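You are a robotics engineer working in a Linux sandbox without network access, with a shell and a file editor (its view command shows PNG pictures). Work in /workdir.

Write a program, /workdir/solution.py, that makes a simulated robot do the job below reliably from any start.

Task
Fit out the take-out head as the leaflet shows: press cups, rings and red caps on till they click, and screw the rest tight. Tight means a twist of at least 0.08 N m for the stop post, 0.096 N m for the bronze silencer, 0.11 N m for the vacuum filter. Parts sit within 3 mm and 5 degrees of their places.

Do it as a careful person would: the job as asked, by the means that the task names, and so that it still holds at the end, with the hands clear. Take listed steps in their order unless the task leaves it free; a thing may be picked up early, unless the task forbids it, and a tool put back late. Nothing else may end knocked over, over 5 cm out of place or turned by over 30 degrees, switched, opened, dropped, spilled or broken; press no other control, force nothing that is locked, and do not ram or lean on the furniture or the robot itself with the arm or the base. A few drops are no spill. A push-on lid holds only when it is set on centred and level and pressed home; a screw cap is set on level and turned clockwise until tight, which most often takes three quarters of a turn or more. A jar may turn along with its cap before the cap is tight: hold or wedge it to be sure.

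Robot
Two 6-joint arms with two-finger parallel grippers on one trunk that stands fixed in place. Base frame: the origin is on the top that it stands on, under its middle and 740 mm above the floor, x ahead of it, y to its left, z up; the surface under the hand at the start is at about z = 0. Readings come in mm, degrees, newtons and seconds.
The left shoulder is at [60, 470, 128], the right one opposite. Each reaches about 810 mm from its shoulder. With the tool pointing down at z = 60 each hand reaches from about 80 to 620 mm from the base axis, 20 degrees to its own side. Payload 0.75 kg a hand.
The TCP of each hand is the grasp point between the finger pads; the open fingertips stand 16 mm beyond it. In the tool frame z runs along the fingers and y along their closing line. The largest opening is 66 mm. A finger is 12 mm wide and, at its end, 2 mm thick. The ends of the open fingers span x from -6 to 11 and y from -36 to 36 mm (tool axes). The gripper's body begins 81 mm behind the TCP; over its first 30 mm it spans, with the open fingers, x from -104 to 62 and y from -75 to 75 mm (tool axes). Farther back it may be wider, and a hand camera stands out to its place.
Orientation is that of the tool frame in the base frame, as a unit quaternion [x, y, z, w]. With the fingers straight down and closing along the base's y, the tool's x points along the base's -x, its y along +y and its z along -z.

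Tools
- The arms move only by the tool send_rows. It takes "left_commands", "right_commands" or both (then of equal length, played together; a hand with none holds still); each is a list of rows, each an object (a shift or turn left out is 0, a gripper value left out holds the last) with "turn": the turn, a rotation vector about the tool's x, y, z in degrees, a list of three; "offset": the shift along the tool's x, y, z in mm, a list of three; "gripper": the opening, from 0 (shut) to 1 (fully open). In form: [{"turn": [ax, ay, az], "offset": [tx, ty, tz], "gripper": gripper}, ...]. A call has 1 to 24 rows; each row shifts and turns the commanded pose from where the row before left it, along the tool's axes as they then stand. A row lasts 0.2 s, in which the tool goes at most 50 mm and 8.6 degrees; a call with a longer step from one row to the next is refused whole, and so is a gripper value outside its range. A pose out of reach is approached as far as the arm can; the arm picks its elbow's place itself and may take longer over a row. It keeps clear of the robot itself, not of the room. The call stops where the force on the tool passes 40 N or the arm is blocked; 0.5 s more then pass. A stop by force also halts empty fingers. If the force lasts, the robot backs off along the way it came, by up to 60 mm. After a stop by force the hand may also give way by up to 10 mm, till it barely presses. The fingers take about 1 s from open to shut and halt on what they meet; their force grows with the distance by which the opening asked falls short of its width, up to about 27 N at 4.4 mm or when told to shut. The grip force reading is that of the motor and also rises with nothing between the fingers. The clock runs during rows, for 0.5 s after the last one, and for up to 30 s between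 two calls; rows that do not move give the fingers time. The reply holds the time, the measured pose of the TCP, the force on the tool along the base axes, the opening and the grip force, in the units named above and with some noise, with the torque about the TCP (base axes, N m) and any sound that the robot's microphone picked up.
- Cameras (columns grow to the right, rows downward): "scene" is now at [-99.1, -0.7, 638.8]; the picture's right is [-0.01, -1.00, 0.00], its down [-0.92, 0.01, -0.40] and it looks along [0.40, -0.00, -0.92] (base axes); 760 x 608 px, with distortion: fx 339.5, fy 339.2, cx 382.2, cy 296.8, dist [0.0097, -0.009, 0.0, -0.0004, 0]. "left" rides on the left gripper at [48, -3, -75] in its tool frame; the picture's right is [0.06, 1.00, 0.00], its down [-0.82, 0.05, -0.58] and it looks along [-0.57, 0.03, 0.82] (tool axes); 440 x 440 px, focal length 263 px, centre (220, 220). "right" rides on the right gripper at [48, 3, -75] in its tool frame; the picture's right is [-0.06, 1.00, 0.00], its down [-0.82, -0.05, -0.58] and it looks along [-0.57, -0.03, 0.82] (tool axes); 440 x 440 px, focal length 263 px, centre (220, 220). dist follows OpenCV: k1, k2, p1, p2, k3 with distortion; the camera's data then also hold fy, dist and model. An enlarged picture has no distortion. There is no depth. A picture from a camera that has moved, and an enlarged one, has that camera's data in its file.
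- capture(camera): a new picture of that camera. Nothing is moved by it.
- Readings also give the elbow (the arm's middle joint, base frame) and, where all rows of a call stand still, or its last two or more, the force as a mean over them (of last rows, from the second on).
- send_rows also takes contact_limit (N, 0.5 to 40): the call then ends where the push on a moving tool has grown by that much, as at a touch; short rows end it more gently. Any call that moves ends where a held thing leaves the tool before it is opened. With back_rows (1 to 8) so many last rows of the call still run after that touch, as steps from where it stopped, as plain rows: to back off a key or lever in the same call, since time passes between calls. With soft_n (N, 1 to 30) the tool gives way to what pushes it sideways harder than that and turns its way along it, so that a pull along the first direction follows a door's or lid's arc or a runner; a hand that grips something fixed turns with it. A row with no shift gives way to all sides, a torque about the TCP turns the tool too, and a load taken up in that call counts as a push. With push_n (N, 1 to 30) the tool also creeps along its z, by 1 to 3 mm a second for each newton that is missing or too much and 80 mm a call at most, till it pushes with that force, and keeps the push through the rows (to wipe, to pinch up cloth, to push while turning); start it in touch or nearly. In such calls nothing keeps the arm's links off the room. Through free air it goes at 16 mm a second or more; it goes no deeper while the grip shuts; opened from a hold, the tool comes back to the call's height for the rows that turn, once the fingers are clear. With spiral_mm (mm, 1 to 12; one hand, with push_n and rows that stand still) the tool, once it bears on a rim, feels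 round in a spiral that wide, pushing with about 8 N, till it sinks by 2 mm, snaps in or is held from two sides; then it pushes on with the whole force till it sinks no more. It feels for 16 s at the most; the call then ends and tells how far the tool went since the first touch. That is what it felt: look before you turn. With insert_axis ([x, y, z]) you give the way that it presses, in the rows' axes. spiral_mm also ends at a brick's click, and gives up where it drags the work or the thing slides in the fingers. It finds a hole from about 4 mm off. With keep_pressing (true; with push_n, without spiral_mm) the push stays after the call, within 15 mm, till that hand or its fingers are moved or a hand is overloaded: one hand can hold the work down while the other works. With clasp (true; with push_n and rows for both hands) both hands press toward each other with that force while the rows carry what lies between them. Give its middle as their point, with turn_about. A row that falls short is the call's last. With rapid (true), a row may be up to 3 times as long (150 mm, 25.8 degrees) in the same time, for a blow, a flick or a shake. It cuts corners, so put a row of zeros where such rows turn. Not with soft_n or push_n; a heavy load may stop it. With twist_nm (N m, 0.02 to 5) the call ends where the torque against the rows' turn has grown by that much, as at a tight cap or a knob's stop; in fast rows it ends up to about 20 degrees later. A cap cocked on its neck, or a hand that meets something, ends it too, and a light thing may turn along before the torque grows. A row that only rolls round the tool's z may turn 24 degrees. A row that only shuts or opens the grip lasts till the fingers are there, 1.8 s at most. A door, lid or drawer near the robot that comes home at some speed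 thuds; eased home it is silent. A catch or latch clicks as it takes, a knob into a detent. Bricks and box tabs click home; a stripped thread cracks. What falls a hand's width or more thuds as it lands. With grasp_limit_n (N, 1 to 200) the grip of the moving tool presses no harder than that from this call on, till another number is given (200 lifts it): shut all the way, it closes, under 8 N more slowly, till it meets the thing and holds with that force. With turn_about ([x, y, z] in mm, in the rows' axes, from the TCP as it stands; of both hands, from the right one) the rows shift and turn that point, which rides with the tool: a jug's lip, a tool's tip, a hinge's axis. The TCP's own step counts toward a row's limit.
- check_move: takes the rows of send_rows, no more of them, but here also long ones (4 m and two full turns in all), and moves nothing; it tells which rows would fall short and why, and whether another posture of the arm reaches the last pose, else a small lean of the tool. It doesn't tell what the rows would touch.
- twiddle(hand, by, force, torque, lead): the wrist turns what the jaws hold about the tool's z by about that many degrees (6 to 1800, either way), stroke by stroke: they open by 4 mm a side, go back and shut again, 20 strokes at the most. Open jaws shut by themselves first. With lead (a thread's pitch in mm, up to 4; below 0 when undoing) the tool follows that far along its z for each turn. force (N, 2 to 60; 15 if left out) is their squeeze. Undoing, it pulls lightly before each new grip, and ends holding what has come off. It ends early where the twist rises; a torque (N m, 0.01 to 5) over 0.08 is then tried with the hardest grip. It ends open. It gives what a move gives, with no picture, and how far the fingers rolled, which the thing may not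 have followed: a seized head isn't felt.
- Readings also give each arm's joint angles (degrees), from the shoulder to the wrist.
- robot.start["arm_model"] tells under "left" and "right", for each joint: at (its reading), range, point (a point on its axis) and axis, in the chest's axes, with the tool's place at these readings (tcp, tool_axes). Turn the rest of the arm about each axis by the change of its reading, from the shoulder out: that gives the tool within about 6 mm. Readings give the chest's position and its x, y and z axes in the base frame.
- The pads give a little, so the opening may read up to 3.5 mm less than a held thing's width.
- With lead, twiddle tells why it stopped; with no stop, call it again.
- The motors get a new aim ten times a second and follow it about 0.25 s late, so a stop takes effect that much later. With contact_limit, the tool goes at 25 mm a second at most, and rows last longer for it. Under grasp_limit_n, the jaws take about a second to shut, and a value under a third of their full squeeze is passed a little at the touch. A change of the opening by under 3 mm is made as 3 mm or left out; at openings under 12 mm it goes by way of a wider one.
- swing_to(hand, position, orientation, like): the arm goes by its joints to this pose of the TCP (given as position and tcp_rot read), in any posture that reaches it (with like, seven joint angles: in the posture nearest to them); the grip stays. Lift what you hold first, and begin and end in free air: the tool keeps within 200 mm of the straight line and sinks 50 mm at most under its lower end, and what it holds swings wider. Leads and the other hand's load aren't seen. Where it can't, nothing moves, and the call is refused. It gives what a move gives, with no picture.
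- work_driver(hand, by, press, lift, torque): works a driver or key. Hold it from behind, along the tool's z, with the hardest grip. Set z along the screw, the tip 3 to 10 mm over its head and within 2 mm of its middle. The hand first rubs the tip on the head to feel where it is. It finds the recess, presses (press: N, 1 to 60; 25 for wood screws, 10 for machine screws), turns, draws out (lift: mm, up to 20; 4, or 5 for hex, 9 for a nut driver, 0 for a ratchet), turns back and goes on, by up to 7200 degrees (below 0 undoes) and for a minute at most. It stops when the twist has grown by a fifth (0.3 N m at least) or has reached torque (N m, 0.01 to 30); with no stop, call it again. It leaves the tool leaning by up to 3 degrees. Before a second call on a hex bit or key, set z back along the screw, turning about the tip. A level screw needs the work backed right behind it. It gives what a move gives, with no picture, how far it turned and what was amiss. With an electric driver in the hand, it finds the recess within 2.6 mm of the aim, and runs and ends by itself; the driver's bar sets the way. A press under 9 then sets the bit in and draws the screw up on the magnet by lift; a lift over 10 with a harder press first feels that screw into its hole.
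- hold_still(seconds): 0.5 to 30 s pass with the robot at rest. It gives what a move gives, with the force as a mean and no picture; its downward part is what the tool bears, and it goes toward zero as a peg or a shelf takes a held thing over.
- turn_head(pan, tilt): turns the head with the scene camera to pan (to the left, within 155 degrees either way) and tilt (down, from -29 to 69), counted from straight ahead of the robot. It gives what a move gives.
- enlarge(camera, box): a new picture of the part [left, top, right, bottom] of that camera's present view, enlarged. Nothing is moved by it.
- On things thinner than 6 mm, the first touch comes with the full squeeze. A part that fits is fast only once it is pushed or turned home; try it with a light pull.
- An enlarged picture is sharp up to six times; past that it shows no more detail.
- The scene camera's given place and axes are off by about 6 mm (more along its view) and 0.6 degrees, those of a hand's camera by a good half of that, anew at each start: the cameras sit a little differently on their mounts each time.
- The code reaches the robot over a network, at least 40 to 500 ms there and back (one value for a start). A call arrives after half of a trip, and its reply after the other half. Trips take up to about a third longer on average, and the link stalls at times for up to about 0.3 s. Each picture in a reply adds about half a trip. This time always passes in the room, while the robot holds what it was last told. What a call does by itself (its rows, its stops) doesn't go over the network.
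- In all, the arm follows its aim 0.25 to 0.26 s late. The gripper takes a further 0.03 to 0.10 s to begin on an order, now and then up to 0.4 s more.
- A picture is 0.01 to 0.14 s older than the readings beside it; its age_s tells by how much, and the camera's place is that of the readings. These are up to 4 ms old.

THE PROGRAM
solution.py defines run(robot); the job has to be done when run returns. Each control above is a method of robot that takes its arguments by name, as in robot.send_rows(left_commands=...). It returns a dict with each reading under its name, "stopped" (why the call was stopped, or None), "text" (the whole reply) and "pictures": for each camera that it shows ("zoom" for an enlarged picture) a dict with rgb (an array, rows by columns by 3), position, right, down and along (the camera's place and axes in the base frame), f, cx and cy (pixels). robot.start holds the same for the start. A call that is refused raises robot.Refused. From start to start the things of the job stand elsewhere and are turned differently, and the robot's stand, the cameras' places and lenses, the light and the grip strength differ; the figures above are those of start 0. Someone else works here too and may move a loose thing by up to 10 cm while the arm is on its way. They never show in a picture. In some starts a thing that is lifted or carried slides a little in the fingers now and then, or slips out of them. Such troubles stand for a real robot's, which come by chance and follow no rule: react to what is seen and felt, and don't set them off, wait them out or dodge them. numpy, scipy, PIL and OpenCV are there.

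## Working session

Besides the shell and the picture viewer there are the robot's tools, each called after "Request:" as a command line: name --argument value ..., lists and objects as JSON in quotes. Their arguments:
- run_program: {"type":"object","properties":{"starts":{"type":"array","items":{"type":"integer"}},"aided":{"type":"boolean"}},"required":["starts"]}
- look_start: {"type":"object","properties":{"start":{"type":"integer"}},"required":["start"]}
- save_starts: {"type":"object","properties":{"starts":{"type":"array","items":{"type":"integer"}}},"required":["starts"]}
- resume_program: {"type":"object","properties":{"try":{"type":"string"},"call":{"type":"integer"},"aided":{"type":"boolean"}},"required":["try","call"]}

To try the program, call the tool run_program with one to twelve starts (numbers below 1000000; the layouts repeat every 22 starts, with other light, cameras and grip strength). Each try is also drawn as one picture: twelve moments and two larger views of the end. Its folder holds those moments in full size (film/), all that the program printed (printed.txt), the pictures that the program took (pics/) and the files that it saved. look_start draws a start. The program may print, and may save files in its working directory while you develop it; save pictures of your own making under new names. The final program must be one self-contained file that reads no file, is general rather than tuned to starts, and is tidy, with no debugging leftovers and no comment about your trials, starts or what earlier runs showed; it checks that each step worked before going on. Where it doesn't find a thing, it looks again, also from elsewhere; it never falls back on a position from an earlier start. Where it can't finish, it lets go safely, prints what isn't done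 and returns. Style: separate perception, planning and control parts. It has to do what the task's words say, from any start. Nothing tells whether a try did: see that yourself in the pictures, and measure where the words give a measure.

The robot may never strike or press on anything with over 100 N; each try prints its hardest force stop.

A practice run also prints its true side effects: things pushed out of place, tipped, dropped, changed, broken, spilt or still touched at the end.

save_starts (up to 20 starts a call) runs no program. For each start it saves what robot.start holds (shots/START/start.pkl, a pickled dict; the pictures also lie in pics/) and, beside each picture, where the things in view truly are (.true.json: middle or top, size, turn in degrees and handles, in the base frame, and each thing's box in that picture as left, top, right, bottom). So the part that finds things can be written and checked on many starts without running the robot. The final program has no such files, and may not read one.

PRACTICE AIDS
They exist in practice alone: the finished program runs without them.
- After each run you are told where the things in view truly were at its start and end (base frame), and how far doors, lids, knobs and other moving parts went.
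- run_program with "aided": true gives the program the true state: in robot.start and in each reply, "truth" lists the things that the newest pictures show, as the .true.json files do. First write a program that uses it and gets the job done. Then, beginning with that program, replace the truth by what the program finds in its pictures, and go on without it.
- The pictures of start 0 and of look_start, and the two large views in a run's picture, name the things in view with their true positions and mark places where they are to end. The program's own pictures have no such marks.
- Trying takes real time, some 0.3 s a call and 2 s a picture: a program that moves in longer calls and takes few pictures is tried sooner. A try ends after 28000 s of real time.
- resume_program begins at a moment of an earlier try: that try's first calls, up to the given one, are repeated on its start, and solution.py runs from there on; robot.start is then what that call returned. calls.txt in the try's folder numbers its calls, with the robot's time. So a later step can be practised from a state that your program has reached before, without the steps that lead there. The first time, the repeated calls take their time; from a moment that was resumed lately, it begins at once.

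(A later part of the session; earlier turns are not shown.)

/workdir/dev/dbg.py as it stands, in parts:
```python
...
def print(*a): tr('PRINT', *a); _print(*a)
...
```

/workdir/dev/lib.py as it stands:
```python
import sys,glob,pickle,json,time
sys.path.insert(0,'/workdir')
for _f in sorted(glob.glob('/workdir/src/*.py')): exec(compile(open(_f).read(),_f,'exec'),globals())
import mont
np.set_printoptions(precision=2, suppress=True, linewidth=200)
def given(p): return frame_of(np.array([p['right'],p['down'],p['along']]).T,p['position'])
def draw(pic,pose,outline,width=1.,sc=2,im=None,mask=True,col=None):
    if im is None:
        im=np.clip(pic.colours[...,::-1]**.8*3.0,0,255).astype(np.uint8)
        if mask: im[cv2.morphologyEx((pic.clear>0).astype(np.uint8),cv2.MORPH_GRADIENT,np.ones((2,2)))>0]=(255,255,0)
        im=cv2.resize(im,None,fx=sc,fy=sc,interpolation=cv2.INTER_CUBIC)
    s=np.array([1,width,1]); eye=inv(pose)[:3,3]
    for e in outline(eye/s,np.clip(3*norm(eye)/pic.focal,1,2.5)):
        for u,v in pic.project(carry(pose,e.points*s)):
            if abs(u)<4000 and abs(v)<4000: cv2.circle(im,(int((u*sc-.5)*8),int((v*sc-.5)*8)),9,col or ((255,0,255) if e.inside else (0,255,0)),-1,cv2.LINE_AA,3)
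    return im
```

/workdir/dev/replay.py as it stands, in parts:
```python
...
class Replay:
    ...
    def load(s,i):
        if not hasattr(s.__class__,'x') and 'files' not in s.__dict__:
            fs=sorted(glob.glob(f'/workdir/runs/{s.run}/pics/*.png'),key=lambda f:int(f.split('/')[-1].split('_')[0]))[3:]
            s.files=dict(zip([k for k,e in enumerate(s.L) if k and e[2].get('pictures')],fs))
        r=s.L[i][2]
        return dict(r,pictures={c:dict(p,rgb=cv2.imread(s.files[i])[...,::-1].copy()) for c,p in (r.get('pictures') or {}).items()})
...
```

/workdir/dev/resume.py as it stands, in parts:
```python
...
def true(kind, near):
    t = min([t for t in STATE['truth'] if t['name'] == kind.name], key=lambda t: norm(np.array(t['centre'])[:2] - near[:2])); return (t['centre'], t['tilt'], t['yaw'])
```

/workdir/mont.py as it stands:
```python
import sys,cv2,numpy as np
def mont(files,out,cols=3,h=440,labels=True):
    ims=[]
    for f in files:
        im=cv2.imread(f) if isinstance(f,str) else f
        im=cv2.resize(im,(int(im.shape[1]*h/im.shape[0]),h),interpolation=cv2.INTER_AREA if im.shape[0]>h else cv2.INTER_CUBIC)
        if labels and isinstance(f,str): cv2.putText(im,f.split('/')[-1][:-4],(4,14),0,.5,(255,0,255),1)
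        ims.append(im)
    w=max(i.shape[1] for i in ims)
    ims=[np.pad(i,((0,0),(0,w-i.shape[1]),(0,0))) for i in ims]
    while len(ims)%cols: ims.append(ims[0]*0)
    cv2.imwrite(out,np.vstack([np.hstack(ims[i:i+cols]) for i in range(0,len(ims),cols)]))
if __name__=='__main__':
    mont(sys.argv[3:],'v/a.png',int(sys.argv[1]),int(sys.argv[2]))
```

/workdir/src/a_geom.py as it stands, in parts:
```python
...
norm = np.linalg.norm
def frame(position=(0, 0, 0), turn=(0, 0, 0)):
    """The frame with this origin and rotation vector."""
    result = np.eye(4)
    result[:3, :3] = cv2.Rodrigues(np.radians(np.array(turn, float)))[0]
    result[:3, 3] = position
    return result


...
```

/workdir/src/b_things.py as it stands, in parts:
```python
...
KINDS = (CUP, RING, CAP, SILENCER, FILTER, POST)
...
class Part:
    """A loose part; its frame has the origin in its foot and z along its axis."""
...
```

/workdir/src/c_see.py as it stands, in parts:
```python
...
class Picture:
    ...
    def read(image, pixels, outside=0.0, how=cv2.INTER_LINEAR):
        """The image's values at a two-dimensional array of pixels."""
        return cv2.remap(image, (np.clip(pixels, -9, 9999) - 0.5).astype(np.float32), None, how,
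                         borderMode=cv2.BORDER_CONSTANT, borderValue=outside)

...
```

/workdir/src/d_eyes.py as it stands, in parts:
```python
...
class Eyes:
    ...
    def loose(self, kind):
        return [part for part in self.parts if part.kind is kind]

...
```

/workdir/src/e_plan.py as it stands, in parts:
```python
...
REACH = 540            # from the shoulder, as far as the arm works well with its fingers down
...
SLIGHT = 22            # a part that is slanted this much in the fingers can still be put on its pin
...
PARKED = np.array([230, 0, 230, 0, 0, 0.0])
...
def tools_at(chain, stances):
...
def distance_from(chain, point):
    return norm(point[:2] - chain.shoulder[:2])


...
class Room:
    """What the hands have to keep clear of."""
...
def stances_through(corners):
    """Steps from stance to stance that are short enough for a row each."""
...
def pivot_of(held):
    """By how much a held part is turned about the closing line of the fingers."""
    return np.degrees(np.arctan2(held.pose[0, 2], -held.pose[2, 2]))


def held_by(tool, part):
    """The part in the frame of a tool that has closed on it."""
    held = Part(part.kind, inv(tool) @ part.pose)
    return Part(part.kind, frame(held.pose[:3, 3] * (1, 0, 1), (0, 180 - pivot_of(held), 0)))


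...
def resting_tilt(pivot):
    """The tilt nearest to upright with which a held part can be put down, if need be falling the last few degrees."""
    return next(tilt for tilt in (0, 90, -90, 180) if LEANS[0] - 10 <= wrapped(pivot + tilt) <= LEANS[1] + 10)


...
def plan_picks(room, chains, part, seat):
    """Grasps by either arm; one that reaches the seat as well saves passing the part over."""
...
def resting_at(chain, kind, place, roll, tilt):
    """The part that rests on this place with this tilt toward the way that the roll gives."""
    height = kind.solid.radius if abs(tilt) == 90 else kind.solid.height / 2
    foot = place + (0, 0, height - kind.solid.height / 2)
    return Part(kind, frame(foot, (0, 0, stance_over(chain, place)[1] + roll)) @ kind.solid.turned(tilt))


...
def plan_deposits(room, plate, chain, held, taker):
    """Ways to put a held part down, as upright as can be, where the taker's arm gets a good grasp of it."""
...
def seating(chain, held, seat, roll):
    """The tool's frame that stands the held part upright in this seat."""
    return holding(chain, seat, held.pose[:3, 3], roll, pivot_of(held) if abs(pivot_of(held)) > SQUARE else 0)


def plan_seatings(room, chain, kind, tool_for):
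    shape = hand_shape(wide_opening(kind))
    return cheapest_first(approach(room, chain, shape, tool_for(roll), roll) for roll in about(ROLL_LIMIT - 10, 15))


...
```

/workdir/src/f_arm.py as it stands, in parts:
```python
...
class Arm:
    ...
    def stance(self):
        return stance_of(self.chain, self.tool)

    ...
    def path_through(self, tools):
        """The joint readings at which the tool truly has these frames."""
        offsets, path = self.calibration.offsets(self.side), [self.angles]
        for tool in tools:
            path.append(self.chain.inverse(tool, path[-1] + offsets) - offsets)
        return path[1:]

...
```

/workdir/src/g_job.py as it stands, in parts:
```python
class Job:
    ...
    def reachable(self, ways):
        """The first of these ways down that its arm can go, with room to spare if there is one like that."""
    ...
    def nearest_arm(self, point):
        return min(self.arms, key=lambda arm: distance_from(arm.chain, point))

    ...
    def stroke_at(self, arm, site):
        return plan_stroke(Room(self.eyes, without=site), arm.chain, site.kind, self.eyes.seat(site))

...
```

```bash
cd /workdir && cat > dev/c8.py <<'E'
exec(open('/workdir/dev/lib.py').read())
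mode=sys.argv[1]; rng=np.random.default_rng(1)
K={k.name:k for k in KINDS}
for s in map(int,sys.argv[2:]):
    class Rb:
        start=pickle.load(open(f'shots/{s}/start.pkl','rb'))
        @staticmethod
        def check_move(**k): assert len(next(iter(k.values())))<24; return {'text':''}
    T=json.load(open(f'shots/{s}/pics/000_scene.true.json'))['things']; j=Job(Rb); E=j.eyes; t0=time.time()
    tp=[x for x in T if 'plate' in x['name']][0]; E.calibration.state[30:]=*tp['centre'][:2],tp['yaw']+90
    for tl in [x for x in T if 'leaf' in x['name']]: E.leaflet=frame((*tl['centre'][:2],0),(0,0,tl['yaw']+90))@frame((-97,0,0))
    E.parts=[Part(K[x['name']],frame((*x['centre'][:2],0))) for x in T if x['name'] in K]
    j.make_room_for=lambda a:None
    for a in j.arms: a.angles=a.aim=a.path_through(tools_at(a.chain,stances_through([a.stance,np.r_[250,a.stance[1:]],PARKED])))[-1]
    out=[]
    for site in E.sites:
        seat=E.seat(site)
        if not E.loose(site.kind): continue
        part=min(E.loose(site.kind),key=lambda p:norm(p.middle-seat)); o=site.kind.name.split()[1][:4]+':'
        if mode!='up':
            if rng.random()<.7: E.parts.remove(part); site.filled=True; continue
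            part.pose=resting_at(j.arms[0].chain,part.kind,part.pose[:3,3],rng.uniform(-180,180),90 if mode=='ly' else 180).pose
        try:
            for n in range(5):
                arm,w=j.reachable(plan_picks(Room(E,without=part),[a.chain for a in j.arms],part,seat)); arm.held=held_by(w.tool,part); E.parts.remove(part)
                sl=abs(pivot_of(arm.held))>SLIGHT+3
                if mode!='up' or w.lean or w.clearance<6 or abs(w.roll)>100: o+=' %s(%.0f,%.0f c%.0f)'%(arm.side[0],w.roll,w.lean,w.clearance)
                if not sl and distance_from(arm.chain,seat)<=REACH: break
                tilt=resting_tilt(pivot_of(arm.held)); _,w=j.reachable(plan_deposits(Room(E),E.plate,arm.chain,arm.held,(arm if sl else j.nearest_arm(seat)).chain))
                part=resting_at(arm.chain,part.kind,w.place,w.roll,tilt); E.parts.append(part); o+=' >%s r%.0f t%d c%.0f'%(tuple(w.place.round().astype(int).tolist()),w.roll,tilt,w.clearance)
            else: o+=' LOOP'
            if site.kind.twist: o+=' S%d..%d'%j.stroke_at(arm,site)
            else:
                _,w=j.reachable(plan_seatings(Room(E,without=site),arm.chain,site.kind,lambda r:seating(arm.chain,arm.held,seat,r)))
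                if w.clearance<3: o+=' seat c%.0f'%w.clearance
        except Mishap as e: o+=' FAIL'
        site.filled=True
        if len(o)>5: out.append(o)
    print(s,'%.0fs'%(time.time()-t0),' | '.join(out))
E
python3 dev/c8.py up 0 1 2 3 4 5 6 7 8 9 10 > /tmp/o & python3 dev/c8.py up 11 12 13 14 15 16 17 18 19 20 21 >/tmp/o2; wait; cat /tmp/o /tmp/o2 | sed 's/ S150..-150//g; s/ r0 t0//g; s/ t0//g; s/| [a-z]*: |/|/g'
```

```text
0 7s cup: >(276, 0, 0) c20 | ring: >(252, 0, 0) c15 | filt: | post: >(276, 0, 0) c36 | post:
1 8s cup: >(288, 0, 0) r-105 c14 | ring: >(96, 84, 0) c16 | cap: >(288, 0, 0) r-90 c12 | filt: | post: >(120, 36, 0) r75 c13 | post:
2 6s cup: >(300, 0, 0) c20 | ring: r(0,10 c11) >(276, 0, 0) c13 | filt: | post: >(300, 0, 0) c34 | post:
3 7s cup: >(276, 0, 0) c20 | cup: >(276, 0, 0) c20 | ring: r(0,10 c9) | cap: >(276, 0, 0) c28 | filt: | post: >(276, 0, 0) c29 | post:
4 8s cup: >(252, 0, 0) r-90 c14 r(105,0 c14) | cup: >(252, 0, 0) r-90 c14 r(105,0 c14) | ring: r(0,10 c10) | cap: >(252, 0, 0) r-75 c13 r(105,0 c16) | filt: | post: >(264, 24, 0) r-30 c13 | post:
5 6s cup: >(120, 36, 0) r45 c12 r(-105,0 c14) | ring: r(0,10 c19) >(120, 60, 0) r45 c16 | filt: | post: >(120, 36, 0) r60 c14 | post:
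6 8s cup: >(288, 0, 0) c20 | cup: >(288, 0, 0) c20 | cap: >(288, 0, 0) c25 | filt: | post: >(288, 0, 0) c28 | post:
7 6s ring: >(276, 0, 0) r-45 c15 | ring: >(276, 0, 0) r-45 c15 | filt: | post: >(300, 0, 0) c28 | post:
8 6s ring: >(300, 0, 0) c33 | ring: >(300, 0, 0) c33 | sile: r(-150,20 c11) | post: >(300, 0, 0) c36 | post:
9 8s cup: >(264, 0, 0) c20 | cup: >(264, 0, 0) c20 | cup: >(264, 0, 0) c20 | ring: r(0,10 c14) | cap: >(252, 0, 0) c29 | filt: | post: >(264, 0, 0) c34 | post:
10 7s cup: >(264, 0, 0) r-60 c14 | cup: >(264, 0, 0) r-60 c14 | cap: >(288, 0, 0) c27 | filt: | post: >(264, 0, 0) r-45 c12 | post:
11 9s cup: >(276, 0, 0) r45 c12 | cup: >(276, 0, 0) r45 c12 | ring: >(288, 0, 0) r-15 c12 | cap: >(276, 0, 0) r45 c13 | filt: | post: >(312, 0, 0) c30 | post:
12 9s cup: >(276, 0, 0) c20 | cup: >(276, 0, 0) c20 | cup: >(276, 0, 0) c20 | cap: >(264, 0, 0) c28 | filt: | post: >(276, 0, 0) c34 | post:
13 9s cup: >(264, 0, 0) r30 c12 | cup: >(264, 0, 0) r30 c12 | ring: >(264, 0, 0) r-45 c13 | cap: >(264, 0, 0) r30 c14 | filt: | post: >(264, 0, 0) r30 c12 | post:
14 6s cup: >(288, 0, 0) c20 | ring: >(264, 0, 0) r-30 c16 | filt: | post: >(288, 0, 0) c36 | post:
15 5s cup: >(276, 0, 0) c20 | ring: >(252, 0, 0) r-45 c15 | filt: | post: >(276, 0, 0) c28 | post:
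16 7s cup: >(240, 0, 0) c20 | cup: >(240, 0, 0) c20 | cap: >(240, 0, 0) c28 | filt: | post: >(240, 0, 0) c23 | post:
17 6s cup: >(288, 0, 0) c20 | ring: >(288, 0, 0) c37 | filt: | post: l(120,0 c13) >(288, 0, 0) c36 | post:
18 6s cup: >(300, 0, 0) c20 | ring: >(276, 0, 0) r-15 c13 | filt: | post: >(300, 0, 0) c34 | post:
19 6s cup: l(0,10 c12) | ring: >(264, 0, 0) r45 c13 | ring: >(264, 0, 0) r45 c13 | filt: l(45,10 c10) | post: >(288, 0, 0) c30 | post:
20 6s cup: l(-105,0 c14) >(252, 0, 0) r-75 c13 r(105,0 c13) | cup: l(-45,-10 c13) | ring: >(252, 0, 0) r105 c14 | filt: | post: >(252, 0, 0) r-75 c15 r(105,0 c15) | post:
21 7s cup: >(276, -24, 0) r-15 c12 | cup: >(276, -24, 0) r-15 c12 | cap: >(276, -24, 0) c14 | filt: | post: >(300, 0, 0) r-45 c13 | post:
```

```bash
cd /workdir && python3 dev/c8.py ly 0 1 2 4 5 8 9 13 20 > /tmp/o & cd /workdir && python3 dev/c8.py inv 3 6 10  >/tmp/o2; wait; cat /tmp/o /tmp/o2 | sed 's/ S150..-150//g; s/ t0//g; s/, 0)/)/g; s/ | /\n    /g'
```

```text
0 6s cup: l(52,-40 c9) >(420, 372) r90 c22 l(0,0 c20)
    cup: l(-68,40 c12) >(420, 372) r-90 c21 l(0,0 c20)
    ring: r(-8,0 c14) >(60, -216) r-90 t-90 c29 r(90,40 c28) >(276, -108) r-135 c16 r(0,0 c49)
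    ring: r(-96,40 c17) >(276, -108) r-135 c16 r(0,0 c49) >(252, 0) r0 c15 l(0,0 c16)
    cap: l(109,-40 c7) >(348, 204) r90 c19 l(0,0 c28)
1 8s cup: l(-79,-30 c15) >(432, 288) r-90 t90 c15 l(90,-50 c16) >(432, 288) r-90 c16 l(0,0 c20)
    cup: l(-14,0 c20) >(444, 312) r-90 t-90 c20 l(-90,-50 c16) >(444, 312) r-90 c16 l(0,0 c20)
    ring: r(67,-50 c15) >(240, -240) r-120 c14 r(0,0 c34)
    ring: r(-104,40 c28) >(240, -300) r-90 c26 r(0,0 c56) >(96, 84) r0 c16 l(0,0 c13)
    sile: r(-128,-30 c9) >(252, -300) r90 t90 c15 r(-90,-50 c16) >(252, -300) r-105 c27 r(0,0 c44)
    filt: l(14,0 c20) >(384, 204) r-90 t-90 c20 l(90,40 c15) >(384, 204) r-90 c35 l(0,0 c46)
2 7s cup: l(-147,-50 c16) >(408, 240) r-90 c16 l(0,0 c20)
    ring: r(-126,40 c11) >(360, -420) r-90 c29 r(0,0 c56)
    ring: r(110,40 c23) >(336, -420) r-90 c29 r(0,0 c56)
    ring: FAIL
    cap: l(69,0 c19) >(348, 180) r-90 t-90 c19 l(-90,-50 c12) >(348, 180) r90 c15 l(0,0 c28)
    cap: l(-111,-30 c13) >(348, 180) r-90 t90 c13 l(90,-50 c12) >(348, 180) r90 c15 l(0,0 c28)
    filt: l(-50,20 c13) >(348, 180) r-90 t-90 c15 l(90,40 c15) >(348, 180) r-90 c35 l(0,0 c46)
    post: l(-10,0 c20) >(360, 180) r-90 t90 c19 l(90,-50 c15) >(360, 180) r90 c44 l(0,0 c44) >(300, 0) r0 c34 r(0,0 c30)
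4 4s cup: l(121,30 c9) >(444, 420) r-90 c24 l(0,0 c20)
    ring: r(-3,30 c12) >(360, -420) r-90 c36 r(0,0 c56)
    cap: l(-28,-40 c12) >(336, 420) r90 t90 c13 l(-90,-50 c12) >(444, 420) r90 c15 l(0,0 c28)
    post: l(-62,-50 c15) >(216, 252) r-90 c44 l(0,0 c44)
5 5s cup: l(58,-10 c17) >(216, 216) r-90 t90 c17 l(-90,40 c12) >(264, 204) r60 c17 l(0,0 c20) >(120, 36) r45 c12 r(-105,0 c14)
    cup: l(76,-50 c16) >(240, 252) r-90 c14 l(0,0 c20)
    cup: l(-157,30 c12) >(252, 300) r90 c13 l(0,0 c20)
    ring: r(78,40 c22) >(336, -420) r-90 c29 r(0,0 c56)
8 5s cup: l(-125,-50 c16) >(396, 240) r-90 c16 l(0,0 c20)
    ring: r(82,30 c13) >(336, -420) r-90 t-90 c27 r(90,40 c28) >(336, -420) r-90 c29 r(0,0 c56)
    ring: r(-11,0 c27) >(336, -420) r-90 t-90 c33 r(90,40 c28) >(336, -420) r-90 c29 r(0,0 c56)
    cap: l(-92,-30 c13) >(396, 240) r-90 t90 c13 l(90,-50 c12) >(396, 240) r-90 c15 l(0,0 c28)
    post: l(71,0 c19) >(396, 240) r-90 t90 c19 l(90,-50 c15) >(396, 240) r-90 c28 l(0,0 c44) >(300, 0) r0 c36 r(0,0 c36)
9 1s ring: r(-37,30 c10) >(384, -204) r-90 c36 r(0,0 c56)
13 7s cup: l(-81,-50 c16) >(444, 420) r90 c16 l(0,0 c20) >(264, 0) r30 c12 r(-45,0 c13)
    cup: l(-87,-50 c16) >(384, 408) r-90 c16 l(0,0 c20)
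    ring: r(-85,-30 c18) >(444, -420) r-90 t90 c30 r(-90,40 c28) >(444, -420) r90 c29 r(0,0 c56)
    filt: l(-74,40 c15) >(324, 348) r-90 c35 l(0,0 c46)
    post: l(9,0 c20) >(336, 324) r-90 t90 c19 l(90,-50 c15) >(336, 324) r-90 c44 l(0,0 c44) >(264, 0) r30 c12 r(-75,0 c16)
20 10s cup: l(-35,0 c2) >(444, 420) r90 t90 c19 l(-90,-50 c16) >(444, 420) r90 c16 l(0,0 c20) >(252, 0) r-75 c13 r(105,0 c13)
    cup: l(-135,40 c1) >(444, 420) r-90 c21 l(0,0 c20)
    cup: l(68,-50 c16) >(444, 420) r90 c16 l(0,0 c20)
    ring: r(-22,0 c12) >(396, -420) r-90 t-90 c33 r(90,40 c28) >(396, -420) r-90 c29 r(0,0 c56)
    ring: r(-74,40 c28) >(336, -420) r-90 c29 r(0,0 c56) >(252, 0) r105 c14 l(-75,0 c14)
    post: l(72,-50 c15) >(444, 420) r90 c44 l(0,0 c44) >(252, 0) r-75 c15 r(105,0 c15)
    post: l(93,30 c12) >(204, 264) r90 c24 l(0,0 c44)
3 7s cup: l(-75,40 c14) >(444, 408) r-90 t90 c16 l(90,-50 c16) >(444, 408) r-90 c16 l(0,0 c20) >(276, 0) r0 c20 r(0,0 c20)
    cup: l(-90,40 c16) >(444, 324) r-90 t90 c16 l(90,-50 c16) >(444, 324) r-90 c16 l(0,0 c20)
    ring: r(-75,40 c21) >(420, -252) r-90 t90 c34 r(-90,40 c28) >(420, -252) r-90 c29 r(0,0 c56)
    ring: r(-90,40 c23) >(336, -420) r-90 t90 c34 r(-90,40 c28) >(336, -420) r-90 c29 r(0,0 c55)
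    cap: l(-90,40 c14) >(312, 144) r-90 t90 c12 l(90,-50 c12) >(312, 144) r90 c15 l(0,0 c28)
6 9s cup: l(-90,-50 c13) >(312, 420) r90 t-90 c12 l(90,-50 c16) >(300, 396) r90 c16 l(0,0 c20) >(288, 0) r0 c20 r(0,0 c20)
    cup: l(90,40 c16) >(276, 300) r-90 t90 c16 l(90,-50 c16) >(276, 300) r90 c16 l(0,0 c20)
    ring: r(90,40 c15) >(420, -420) r-90 t90 c12 r(-90,40 c28) >(420, -420) r-90 c12 r(0,0 c45)
    ring: r(-90,40 c23) >(336, -420) r-90 t90 c34 r(-90,40 c28) >(336, -420) r-90 c29 r(0,0 c56)
    sile: r(-90,40 c23) >(336, -420) r-90 t90 c16 r(90,-50 c16) >(336, -420) r-90 c36 r(0,0 c44)
    filt: l(-90,40 c14) >(252, 264) r90 t90 c21 l(90,40 c15) >(252, 264) r-90 c35 l(0,0 c46)
10 12s cup: l(-90,40 c14) >(372, 312) r-90 t90 c16 l(90,-50 c16) >(372, 312) r-90 c16 l(0,0 c20)
    ring: r(-90,30 c20) >(288, -372) r90 t90 c40 r(90,40 c11) >(312, -420) r90 c29 r(0,0 c56)
    ring: r(90,40 c23) >(72, -216) r90 t90 c12 r(90,40 c28) >(60, -192) r-90 c29 r(0,0 c38)
    ring: r(-105,40 c21) >(300, -396) r-90 t90 c34 r(-90,40 c28) >(300, -396) r-90 c29 r(0,0 c36)
    cap: l(90,40 c15) >(300, 312) r-90 t90 c12 l(90,-50 c12) >(300, 312) r-90 c15 l(0,0 c28) >(288, 0) r0 c27 r(0,0 c28)
    cap: l(90,40 c15) >(300, 312) r-90 t90 c12 l(90,-50 c12) >(300, 312) r-90 c15 l(0,0 c28)
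    filt: l(-90,40 c14) >(228, 240) r-90 t90 c21 l(-90,40 c15) >(228, 240) r-90 c35 l(0,0 c46)
    post: l(-90,40 c15) >(228, 240) r-90 t90 c15 l(90,-50 c15) >(228, 240) r-90 c37 l(0,0 c44) >(264, 0) r-45 c12 r(-15,0 c14)
```

```bash
cd /workdir; ls; wc -l src/*.py; cat b.sh; ls runs | tail -30
```

```text
b.sh
dev
mont.py
pics
runs
shots
solution.py
src
src_021
start0
v
  112 src/a_geom.py
  317 src/b_things.py
  254 src/c_see.py
  294 src/d_eyes.py
  326 src/e_plan.py
  165 src/f_arm.py
  345 src/g_job.py
 1813 total
cd /workdir && cat src/*.py dev/dbg.py "$@" > solution.py && python3 -c "import ast;ast.parse(open('solution.py').read())"
008_start2
009_start2
010_start2
011_start2
012_start0
012_start1
012_start2
013_start2
014_start2
015_start2
016_start2
017_start0
018_start16
018_start20
018_start8
019_start2
020_start2
021_start0
021_start10
021_start12
021_start13
021_start14
021_start16
021_start19
021_start20
021_start3
021_start4
021_start8
021_start9
022_start0
```

```bash
cd /workdir; cat src/a_geom.py src/b_things.py
```

```text
"""Fits out the take-out head: cups, rings and caps are pressed on, the rest is screwed tight.

The file has four parts: the models of the things and of the arms, perception, planning and control.
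Lengths are in mm and angles in degrees; a frame is a 4 x 4 matrix.
"""
from dataclasses import dataclass, field

import cv2
import numpy as np
from scipy.spatial.transform import Rotation

# ======================================================================================================
# Geometry
# ======================================================================================================

inv = np.linalg.inv
norm = np.linalg.norm


def frame(position=(0, 0, 0), turn=(0, 0, 0)):
    """The frame with this origin and rotation vector."""
    result = np.eye(4)
    result[:3, :3] = cv2.Rodrigues(np.radians(np.array(turn, float)))[0]
    result[:3, 3] = position
    return result


def frame_of(axes, position):
    result = np.eye(4)
    result[:3, :3] = Rotation.from_matrix(axes).as_matrix()
    result[:3, 3] = position
    return result


def nudge(step):
    """The frame for a six-vector of shift and turn."""
    return frame(step[:3], step[3:])


def step_of(pose):
    return np.r_[pose[:3, 3], Rotation.from_matrix(pose[:3, :3]).as_rotvec(degrees=True)]


def carry(pose, points):
    return np.asarray(points, float) @ pose[:3, :3].T + pose[:3, 3]


def raised(pose, height):
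    return frame((0, 0, height)) @ pose


def between(start, end, share):
    pose = start @ frame(turn=step_of(inv(start) @ end)[3:] * share)
    pose[:3, 3] = start[:3, 3] + (end[:3, 3] - start[:3, 3]) * share
    return pose


def pointing_down(position, yaw):
    """The tool with its fingers down; at yaw 0 they close along y and the camera looks ahead."""
    return frame(position, (0, 0, yaw)) @ np.diag([-1.0, 1, -1, 1])


def yaw_of(tool):
    return np.degrees(np.arctan2(-tool[0, 1], tool[1, 1]))


def wrapped(angle):
    return (angle + 180) % 360 - 180


def unit(vectors):
    return vectors / np.maximum(norm(vectors, axis=-1, keepdims=True), 1e-9)


class Chain:
    """The six joints of an arm."""
    JOINTS = [0, 1, 3, 4, 5, 6]

    def __init__(self, model, chest):
        self.rest = np.array(model['at'])[self.JOINTS]
        self.limits = np.array(model['range'])[self.JOINTS]
        self.points = carry(chest, np.array(model['point'])[self.JOINTS])
        self.axes = unit(np.array(model['axis'])[self.JOINTS]) @ chest[:3, :3].T
        self.tool = chest @ frame_of(np.array(model['tool_axes']).T, model['tcp'])
        self.shoulder = self.points[1]

    def solve(self, angles):
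        """The tool's frame, its Jacobian (mm and degrees for each degree) and the joints' places."""
        pose, axes, points = np.eye(4), [], []
        for axis, point, angle in zip(self.axes, self.points, angles - self.rest):
            axes.append(pose[:3, :3] @ axis)
            points.append(carry(pose, point))
            link = frame(turn=axis * angle)
            link[:3, 3] = point - link[:3, :3] @ point
            pose = pose @ link
        pose, axes, points = pose @ self.tool, np.array(axes), np.array(points)
        return pose, np.vstack([np.radians(np.cross(axes, pose[:3, 3] - points).T), axes.T]), points

    def forward(self, angles):
        return self.solve(angles)[0]

    def inverse(self, goal, angles):
        """The joint angles for this tool frame that lie nearest to the given ones."""
        angles = np.array(angles, float)
        for _ in range(30):
            pose, jacobian, _ = self.solve(angles)
            miss = np.r_[goal[:3, 3] - pose[:3, 3], step_of(goal @ inv(pose))[3:]]
            change = np.linalg.solve(jacobian.T @ jacobian + 1e-5 * np.eye(6), jacobian.T @ miss)
            angles += change * min(1, 25 / max(abs(change).max(), 1e-9))
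            if abs(change).max() < 1e-3:
                break
        return angles


# ======================================================================================================
# The things of the job
# ======================================================================================================

def ramp(value, low, high):
    return np.clip((value - low) / (high - low), 0, 1)


# Each colour tells from 0 to 1 how well a tone fits it. A tone is log(r / g), log(b / g) and brightness.

def green(red, blue, light):
    return (ramp(-(red + blue) / 2, 0.06, 0.11) * ramp(-red, 0.02, 0.08) * ramp(blue, -0.55, -0.4)
            * ramp(-blue, -0.04, 0.03) * ramp(light, 15, 28))


def pale(red, blue, light):
    return ramp(abs(red + blue) / 2, 0.13, 0.08) * ramp(abs(red - blue), 0.35, 0.25) * ramp(light, 55, 80)


def dark(red, blue, light):
    return ramp(light, 85, 62) * ramp(np.hypot(red, blue), 0.5, 0.3) * ramp(-(red + blue) / 2 * light, 13, 8)


def grey(red, blue, light):
    return ramp(abs(red + blue) / 2, 0.15, 0.09) * ramp(abs(red - blue), 0.4, 0.3)


def cup_blue(red, blue, light):
    return ramp(blue - red, 0.55, 0.85) * ramp(blue, 0.2, 0.35)


def cap_red(red, blue, light):
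    return ramp(red, 0.5, 0.7) * ramp(blue, -0.5, -0.35)


def brass(red, blue, light):
    return ramp(-blue, 0.33, 0.5) * ramp(red, -0.05, 0.08)


def bronze(red, blue, light):
    return brass(red, blue, light) * ramp(-blue, 1.4, 1.15)


def yellow(red, blue, light):
    return ramp(-blue, 0.85, 1.15) * ramp(red, -0.05, 0.08)


def dark_or_brass(red, blue, light):
    return np.maximum(dark(red, blue, light), brass(red, blue, light))


def mirroring_brass(red, blue, light):
    return ramp(-blue, 0.35, 0.5) * ramp(red - blue, 0.25, 0.4)


@dataclass
class Edges:
    """Points on a body's outline with their outward normals, and the colours expected on either side."""
    points: np.ndarray
    normals: np.ndarray
    inside: object = None
    outside: object = None

    def where(self, keep):
        return Edges(self.points[keep], self.normals[keep], self.inside, self.outside)


def edges_along(points, tangents, outwards, eye, inside=None, outside=None):
    normals = unit(np.cross(tangents, eye - points))
    return Edges(points, normals * np.sign((normals * outwards).sum(1))[:, None], inside, outside)


class Solid:
    """A body turned about z, given by (radius, height) pairs from its foot up.

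    Creases are circles that show on it. The foot is a height and the colour below it, None if that is
    no use for finding it. The bore is the radius and height of a hole through it. The groove is the
    height of a dark line round it, which tells its ends apart.
    """

    def __init__(self, profile, colour=None, creases=(), foot=(-1, None), bore=None, groove=None):
        self.profile, self.colour = np.array(profile, float), colour
        self.creases, self.foot, self.bore, self.groove = creases, foot, bore, groove
        self.radius, self.height = self.profile.max(0)
        self.levels = np.union1d(self.profile[:, 1], np.linspace(self.profile[0, 1], self.height, 30))

    def radius_at(self, heights):
        return np.interp(heights, self.profile[:, 1], self.profile[:, 0], left=-9, right=-9)

    def hides(self, points, eye, margin, or_behind=False):
        """Whether the body, grown by the margin, lies on the way from each point to the eye."""
        rays = eye - points
        at_levels = (self.levels - points[:, 2:]) / np.where(abs(rays[:, 2:]) < 1e-6, 1e-6, rays[:, 2:])
        nearest = -(points[:, :2] * rays[:, :2]).sum(1) / np.maximum((rays[:, :2] ** 2).sum(1), 1e-6)
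        shares = np.c_[at_levels, nearest]
        radii = np.c_[np.tile(self.radius_at(self.levels), (len(points), 1)),
                      self.radius_at(points[:, 2] + nearest * rays[:, 2])]
        hit = np.hypot(points[:, :1] + shares * rays[:, :1], points[:, 1:2] + shares * rays[:, 1:2]) < radii + margin
        return (hit if or_behind else hit & (shares > 2e-3)).any(1)

    @staticmethod
    def circle(radius, height, spacing):
        angles = np.linspace(0, 2 * np.pi, max(12, int(2 * np.pi * radius / spacing)), endpoint=False)
        outwards = np.c_[np.cos(angles), np.sin(angles), 0 * angles]
        return outwards * radius + (0, 0, height), np.cross((0, 0, 1), outwards), outwards

    def silhouette(self, eye, spacing):
        pieces = []
        for radius, height in self.profile:
            points, tangents, _ = self.circle(radius, height, spacing)
            pieces.append((points, tangents, points - (0, 0, (self.height + self.profile[0, 1]) / 2)))
        for (low_r, low_z), (high_r, high_z) in zip(self.profile, self.profile[1:]):
            if high_z - low_z < 0.8:
                continue
            cosine = (low_r - (low_r - high_r) / (high_z - low_z) * (eye[2] - low_z)) / max(norm(eye[:2]), 1e-6)
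            count = max(1, int((high_z - low_z) / spacing))
            for side in (1, -1) if abs(cosine) < 1 else ():
                angle = np.arctan2(eye[1], eye[0]) + side * np.arccos(cosine)
                outward = np.array([np.cos(angle), np.sin(angle), 0])
                along = outward * (high_r - low_r) + (0, 0, high_z - low_z)
                points = outward * low_r + (0, 0, low_z) + np.outer((np.arange(count) + 0.5) / count, along)
                pieces.append((points, np.tile(along, (count, 1)), np.tile(outward, (count, 1))))
        edges = edges_along(*map(np.vstack, zip(*pieces)), eye, self.colour)
        return edges.where(~self.hides(edges.points, eye, -0.04, or_behind=True))

    def outline(self, eye, spacing):
        """All edges that show from the eye's place."""
        silhouette = self.silhouette(eye, spacing)
        low = (silhouette.points[:, 2] < self.foot[0]) & (eye[2] > 0 or self.foot[1] is not None)
        found = [silhouette.where(~low)]
        if self.foot[1]:
            found.append(Edges(silhouette.points[low], silhouette.normals[low], self.foot[1]))
        for crease in self.creases:
            edges = edges_along(*self.circle(*crease, spacing), eye)
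            found.append(edges.where(~self.hides(edges.points, eye, -0.3)))
        if self.bore and abs(eye[2] - self.height / 2) > self.height + 0.6 * norm(eye[:2]):
            radius, top = self.bore
            mouth = top if eye[2] > 0 else 0
            for height in (0, top):
                edges = edges_along(*self.circle(radius, height, spacing), eye)
                crossing = edges.points + (eye - edges.points) * (mouth - height) / (eye[2] - height)
                found.append(edges.where(norm(crossing[:, :2], axis=1) < radius + 0.01))
        return found

    def hull(self):
        return np.vstack([self.circle(radius, height, 4)[0] for radius, height in self.profile])

    def turned(self, angle):
        """The step that turns the body about y through its middle."""
        return frame((0, 0, self.height / 2), (0, angle, 0)) @ frame((0, 0, -self.height / 2))


@dataclass(eq=False)
class Kind:
    name: str
    solid: Solid
    mark: object        # the colour by which it is found
    pin: Solid          # what it goes on
    seat: float         # height of its foot when it is home
    entry: float        # how far above its seat it first meets its pin
    hold: float         # height of the fingertips above its foot in a grasp
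    twist: float = 0.0  # N m that make it tight; 0 for a part that is pressed on
    squash: float = 1.0  # its width in a full grip as a share of its free width


PLATE_TOP, PLATE_BOTTOM, PLATE_HALF = 32.0, 20.0, np.array([55.6, 139.45])

CUP = Kind('suction cup', Solid([(8.5, 0), (8.5, 11), (10.5, 13.5), (7.5, 16), (10.5, 18.5), (7.5, 20), (11, 25)],
                                cup_blue, [(11, 25)]),
           cup_blue, Solid([(4, 39), (4, 48), (2.7, 50)], brass), seat=39, entry=11, hold=5, squash=0.7)
RING = Kind('centring ring', Solid([(19.5, 0), (19.5, 35.5), (19, 36)], pale, foot=(7, None), bore=(14.3, 33), groove=6),
            pale, Solid([(14, 32), (14, 37.7), (12.7, 39)]), seat=32, entry=7, hold=17)
CAP = Kind('blanking cap', Solid([(7.5, 0), (7.5, 7), (7.75, 7.3), (7.75, 17), (7.5, 17.3), (7.5, 19), (6.5, 20)],
                                 cap_red, [(6.5, 20)]),
           cap_red, Solid([(3, 32), (3, 41), (1.7, 43)]), seat=32, entry=11, hold=8)
SILENCER = Kind('bronze silencer', Solid([(11, 0), (11, 7.5), (10.5, 7.8), (10.5, 21.7), (8, 35.8), (6, 38)],
                                         brass, [(6, 38), (8, 35.8), (10.5, 7.7)], foot=(8, mirroring_brass)),
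                bronze, Solid([(4, 32), (4, 38), (3, 40)], brass), seat=32, entry=8, hold=13, twist=0.096)
FILTER = Kind('vacuum filter', Solid([(15, 0), (15.2, 9.5), (14.5, 10), (14.5, 36), (12, 40)],
                                     brass, [(12, 40), (14.6, 10)], foot=(10.5, dark_or_brass)),
              yellow, Solid([(6, 32), (6, 38), (5, 40)], brass), seat=32, entry=8, hold=14, twist=0.11)
POST = Kind('stop post', Solid([(9.5, 0), (9.5, 19), (9.75, 19.3), (9.75, 38), (9.5, 38.3), (9.5, 40), (8, 42)],
                               dark, [(8, 42), (9.5, 40)]),
            dark, Solid([(3, 32), (3, 38), (2, 40)]), seat=32, entry=8, hold=13, twist=0.08)
KINDS = (CUP, RING, CAP, SILENCER, FILTER, POST)


@dataclass(eq=False)
class Site:
    """A place on the plate, in the plate's frame: x toward the row of pins, y along the rows."""
    kind: Kind
    x: float
    y: float
    filled: bool = False
    done: bool = False
    attempts: int = 0

    @property
    def base(self):
        return np.array([self.x, self.y, 0.0])

    @property
    def seat(self):
        return frame((self.x, self.y, self.kind.seat))


def leaflet_sites():
    """The places in the order of the leaflet's steps."""
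    return ([Site(kind, -28, y) for kind in (CUP, RING) for y in (-102, -34, 34, 102)]
            + [Site(CAP, 36, -22), Site(CAP, 36, 22), Site(SILENCER, 36, -72), Site(FILTER, 36, 70),
               Site(POST, 36, -124), Site(POST, 36, 124)])


@dataclass(eq=False)
class Part:
    """A loose part; its frame has the origin in its foot and z along its axis."""
    kind: Kind
    pose: np.ndarray
    quality: float = 1.0

    @property
    def middle(self):
        return carry(self.pose, (0, 0, self.kind.solid.height / 2))

    @property
    def upright(self):
        return self.pose[2, 2] > 0.9

    @property
    def lying(self):
        return abs(self.pose[2, 2]) < 0.7


LEAFLET_HALF, LEAFLET_TOP, LEAFLET_DEPTH = 210, np.array([142, 0, 265]), 193
POLE_FOOT = Solid([(48.5, 0), (48.5, 55)], grey)
POLE_BLOCKS, POLE_RADIUS = ((50, 68), (36, 112)), 16   # radius and top of each block
POLE_ENDS = np.array([(0, 0, 105), (-110, 0, 600.0)])


def box_points(xs, ys, zs):
    return np.stack(np.meshgrid(xs, ys, zs), -1).reshape(-1, 3).astype(float)


def plate_solids(sites):
    """The pins and fitted parts that show on the plate, each with its place."""
    ringed = {site.y for site in sites if site.kind is RING and site.filled}
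    return [(site.kind.solid, site.seat[:3, 3]) if site.filled else (site.kind.pin, site.base)
            for site in sites if not (site.kind is CUP and site.y in ringed)]


def plate_outline(sites, eye, spacing):
    solids = plate_solids(sites)
    rim = []
    for axis, side in ((0, 1), (0, -1), (1, 1), (1, -1)):
        outward, along, length = np.eye(3)[axis] * side, np.eye(3)[1 - axis], PLATE_HALF[1 - axis] - 4
        if eye @ outward < PLATE_HALF[axis] - 3:
            points = outward * PLATE_HALF[axis] + (0, 0, PLATE_TOP) + np.outer(np.arange(-length, length, 2 * spacing), along)
            rim.append(edges_along(points, along, outward, eye, grey, green))
    groups = [(None, edges) for edges in rim]
    for index, (solid, place) in enumerate(solids):
        for edges in solid.outline(eye - place, spacing):
            edges.points = edges.points + place
            groups.append((index, edges.where(edges.points[:, 2] > place[2] + solid.profile[0, 1] + 0.5)))
    points = np.vstack([edges.points for _, edges in groups])
    owners = np.concatenate([np.full(len(edges.points), -1 if owner is None else owner) for owner, edges in groups])
    hidden = np.zeros(len(points), bool)
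    for index, (solid, place) in enumerate(solids):
        near = (owners != index) & (norm((points - place)[:, :2], axis=1) < solid.radius + 2 * solid.height)
        hidden[near] |= solid.hides(points[near] - place, eye - place, 1.0)
    cuts = np.cumsum([len(edges.points) for _, edges in groups])[:-1]
    return [edges.where(~gone) for (_, edges), gone in zip(groups, np.split(hidden, cuts))]


def finger_outline(opening, eye):
    """The edges of both fingers that stand out in a hand camera's picture, in the tool frame."""
    found = []
    for side in (1, -1):
        near, far, outer, near_root, far_root = (np.array([x, side * (opening / 2 + y), z]) for x, y, z in (
            (8.5, -0.1, 14.85), (-1.25, -0.1, 14.9), (8.5, 1.35, 14.85), (14.2, 15.7, -15), (-12.35, 3.1, -15)))
        for start, end, outward, count in ((near, far, -side, 6), (outer, near_root, side, 16), (far, far_root, -side, 16)):
            points = start + np.outer(np.linspace(0.15, 0.85, count), end - start)
            found.append(edges_along(points, end - start, np.array([0, outward, 0]), eye, dark))
    return found


def finger_hulls(opening):
    """Convex point sets in the tool frame that cover what the fingers hide from the hand's camera."""
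    blade = [(9.5, -0.8, 16), (9.5, 2.5, 16), (-2.5, -0.8, 16), (-2.5, 2.5, 16), (-25, 5, -45), (22, 32, -45),
             (-25, 60, -45), (18, 4, -45), (-32, 6, -66), (18, 40, -60)]
    root = [(19, 14, -24), (19, 40, -30), (19, 60, -45), (-25, 6, -45), (-32, 6, -66), (18, 40, -60)]
    return [(np.array(points) + (0, opening / 2, 0)) * (1, side, 1) for points in (blade, root) for side in (1, -1)]


def plate_marks(sites, inset):
    """Points of the plate and of the table round it, with the colour that each should show and a weight."""
    def rim(grown, height):
        x, y = PLATE_HALF + grown
        return np.vstack([box_points((-x, x), np.linspace(-y, y, 12), height),
                          box_points(np.linspace(-x, x, 6), (-y, y), height)])

    marks = [(rim(-inset, PLATE_TOP), grey, 1), (rim(inset, PLATE_TOP - 5), green, 1)]
    coloured = [(solid, place) for solid, place in plate_solids(sites) if solid.colour not in (None, pale)]
    return marks + [(solid.circle(0.6 * solid.radius, solid.height - 3, 9)[0] + place, solid.colour, 1 / len(coloured))
                    for solid, place in coloured]


def leaflet_marks():
    """The same for the leaflet, whose frame lies in the middle of its front edge with x pointing behind it."""
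    up, ends = unit(LEAFLET_TOP), np.array([-LEAFLET_HALF, LEAFLET_HALF])
    edge, slope = box_points(0, np.linspace(*ends, 24), 0), np.outer(np.linspace(15, 280, 8), up)

    def sides(share):
        return np.vstack([slope + (0, end * share, 0) for end in ends])

    return [(edge + 8 * up, pale, 2), (edge - (10, 0, 0), green, 2), (sides(0.96), pale, 1), (sides(1.05), green, 1)]
```

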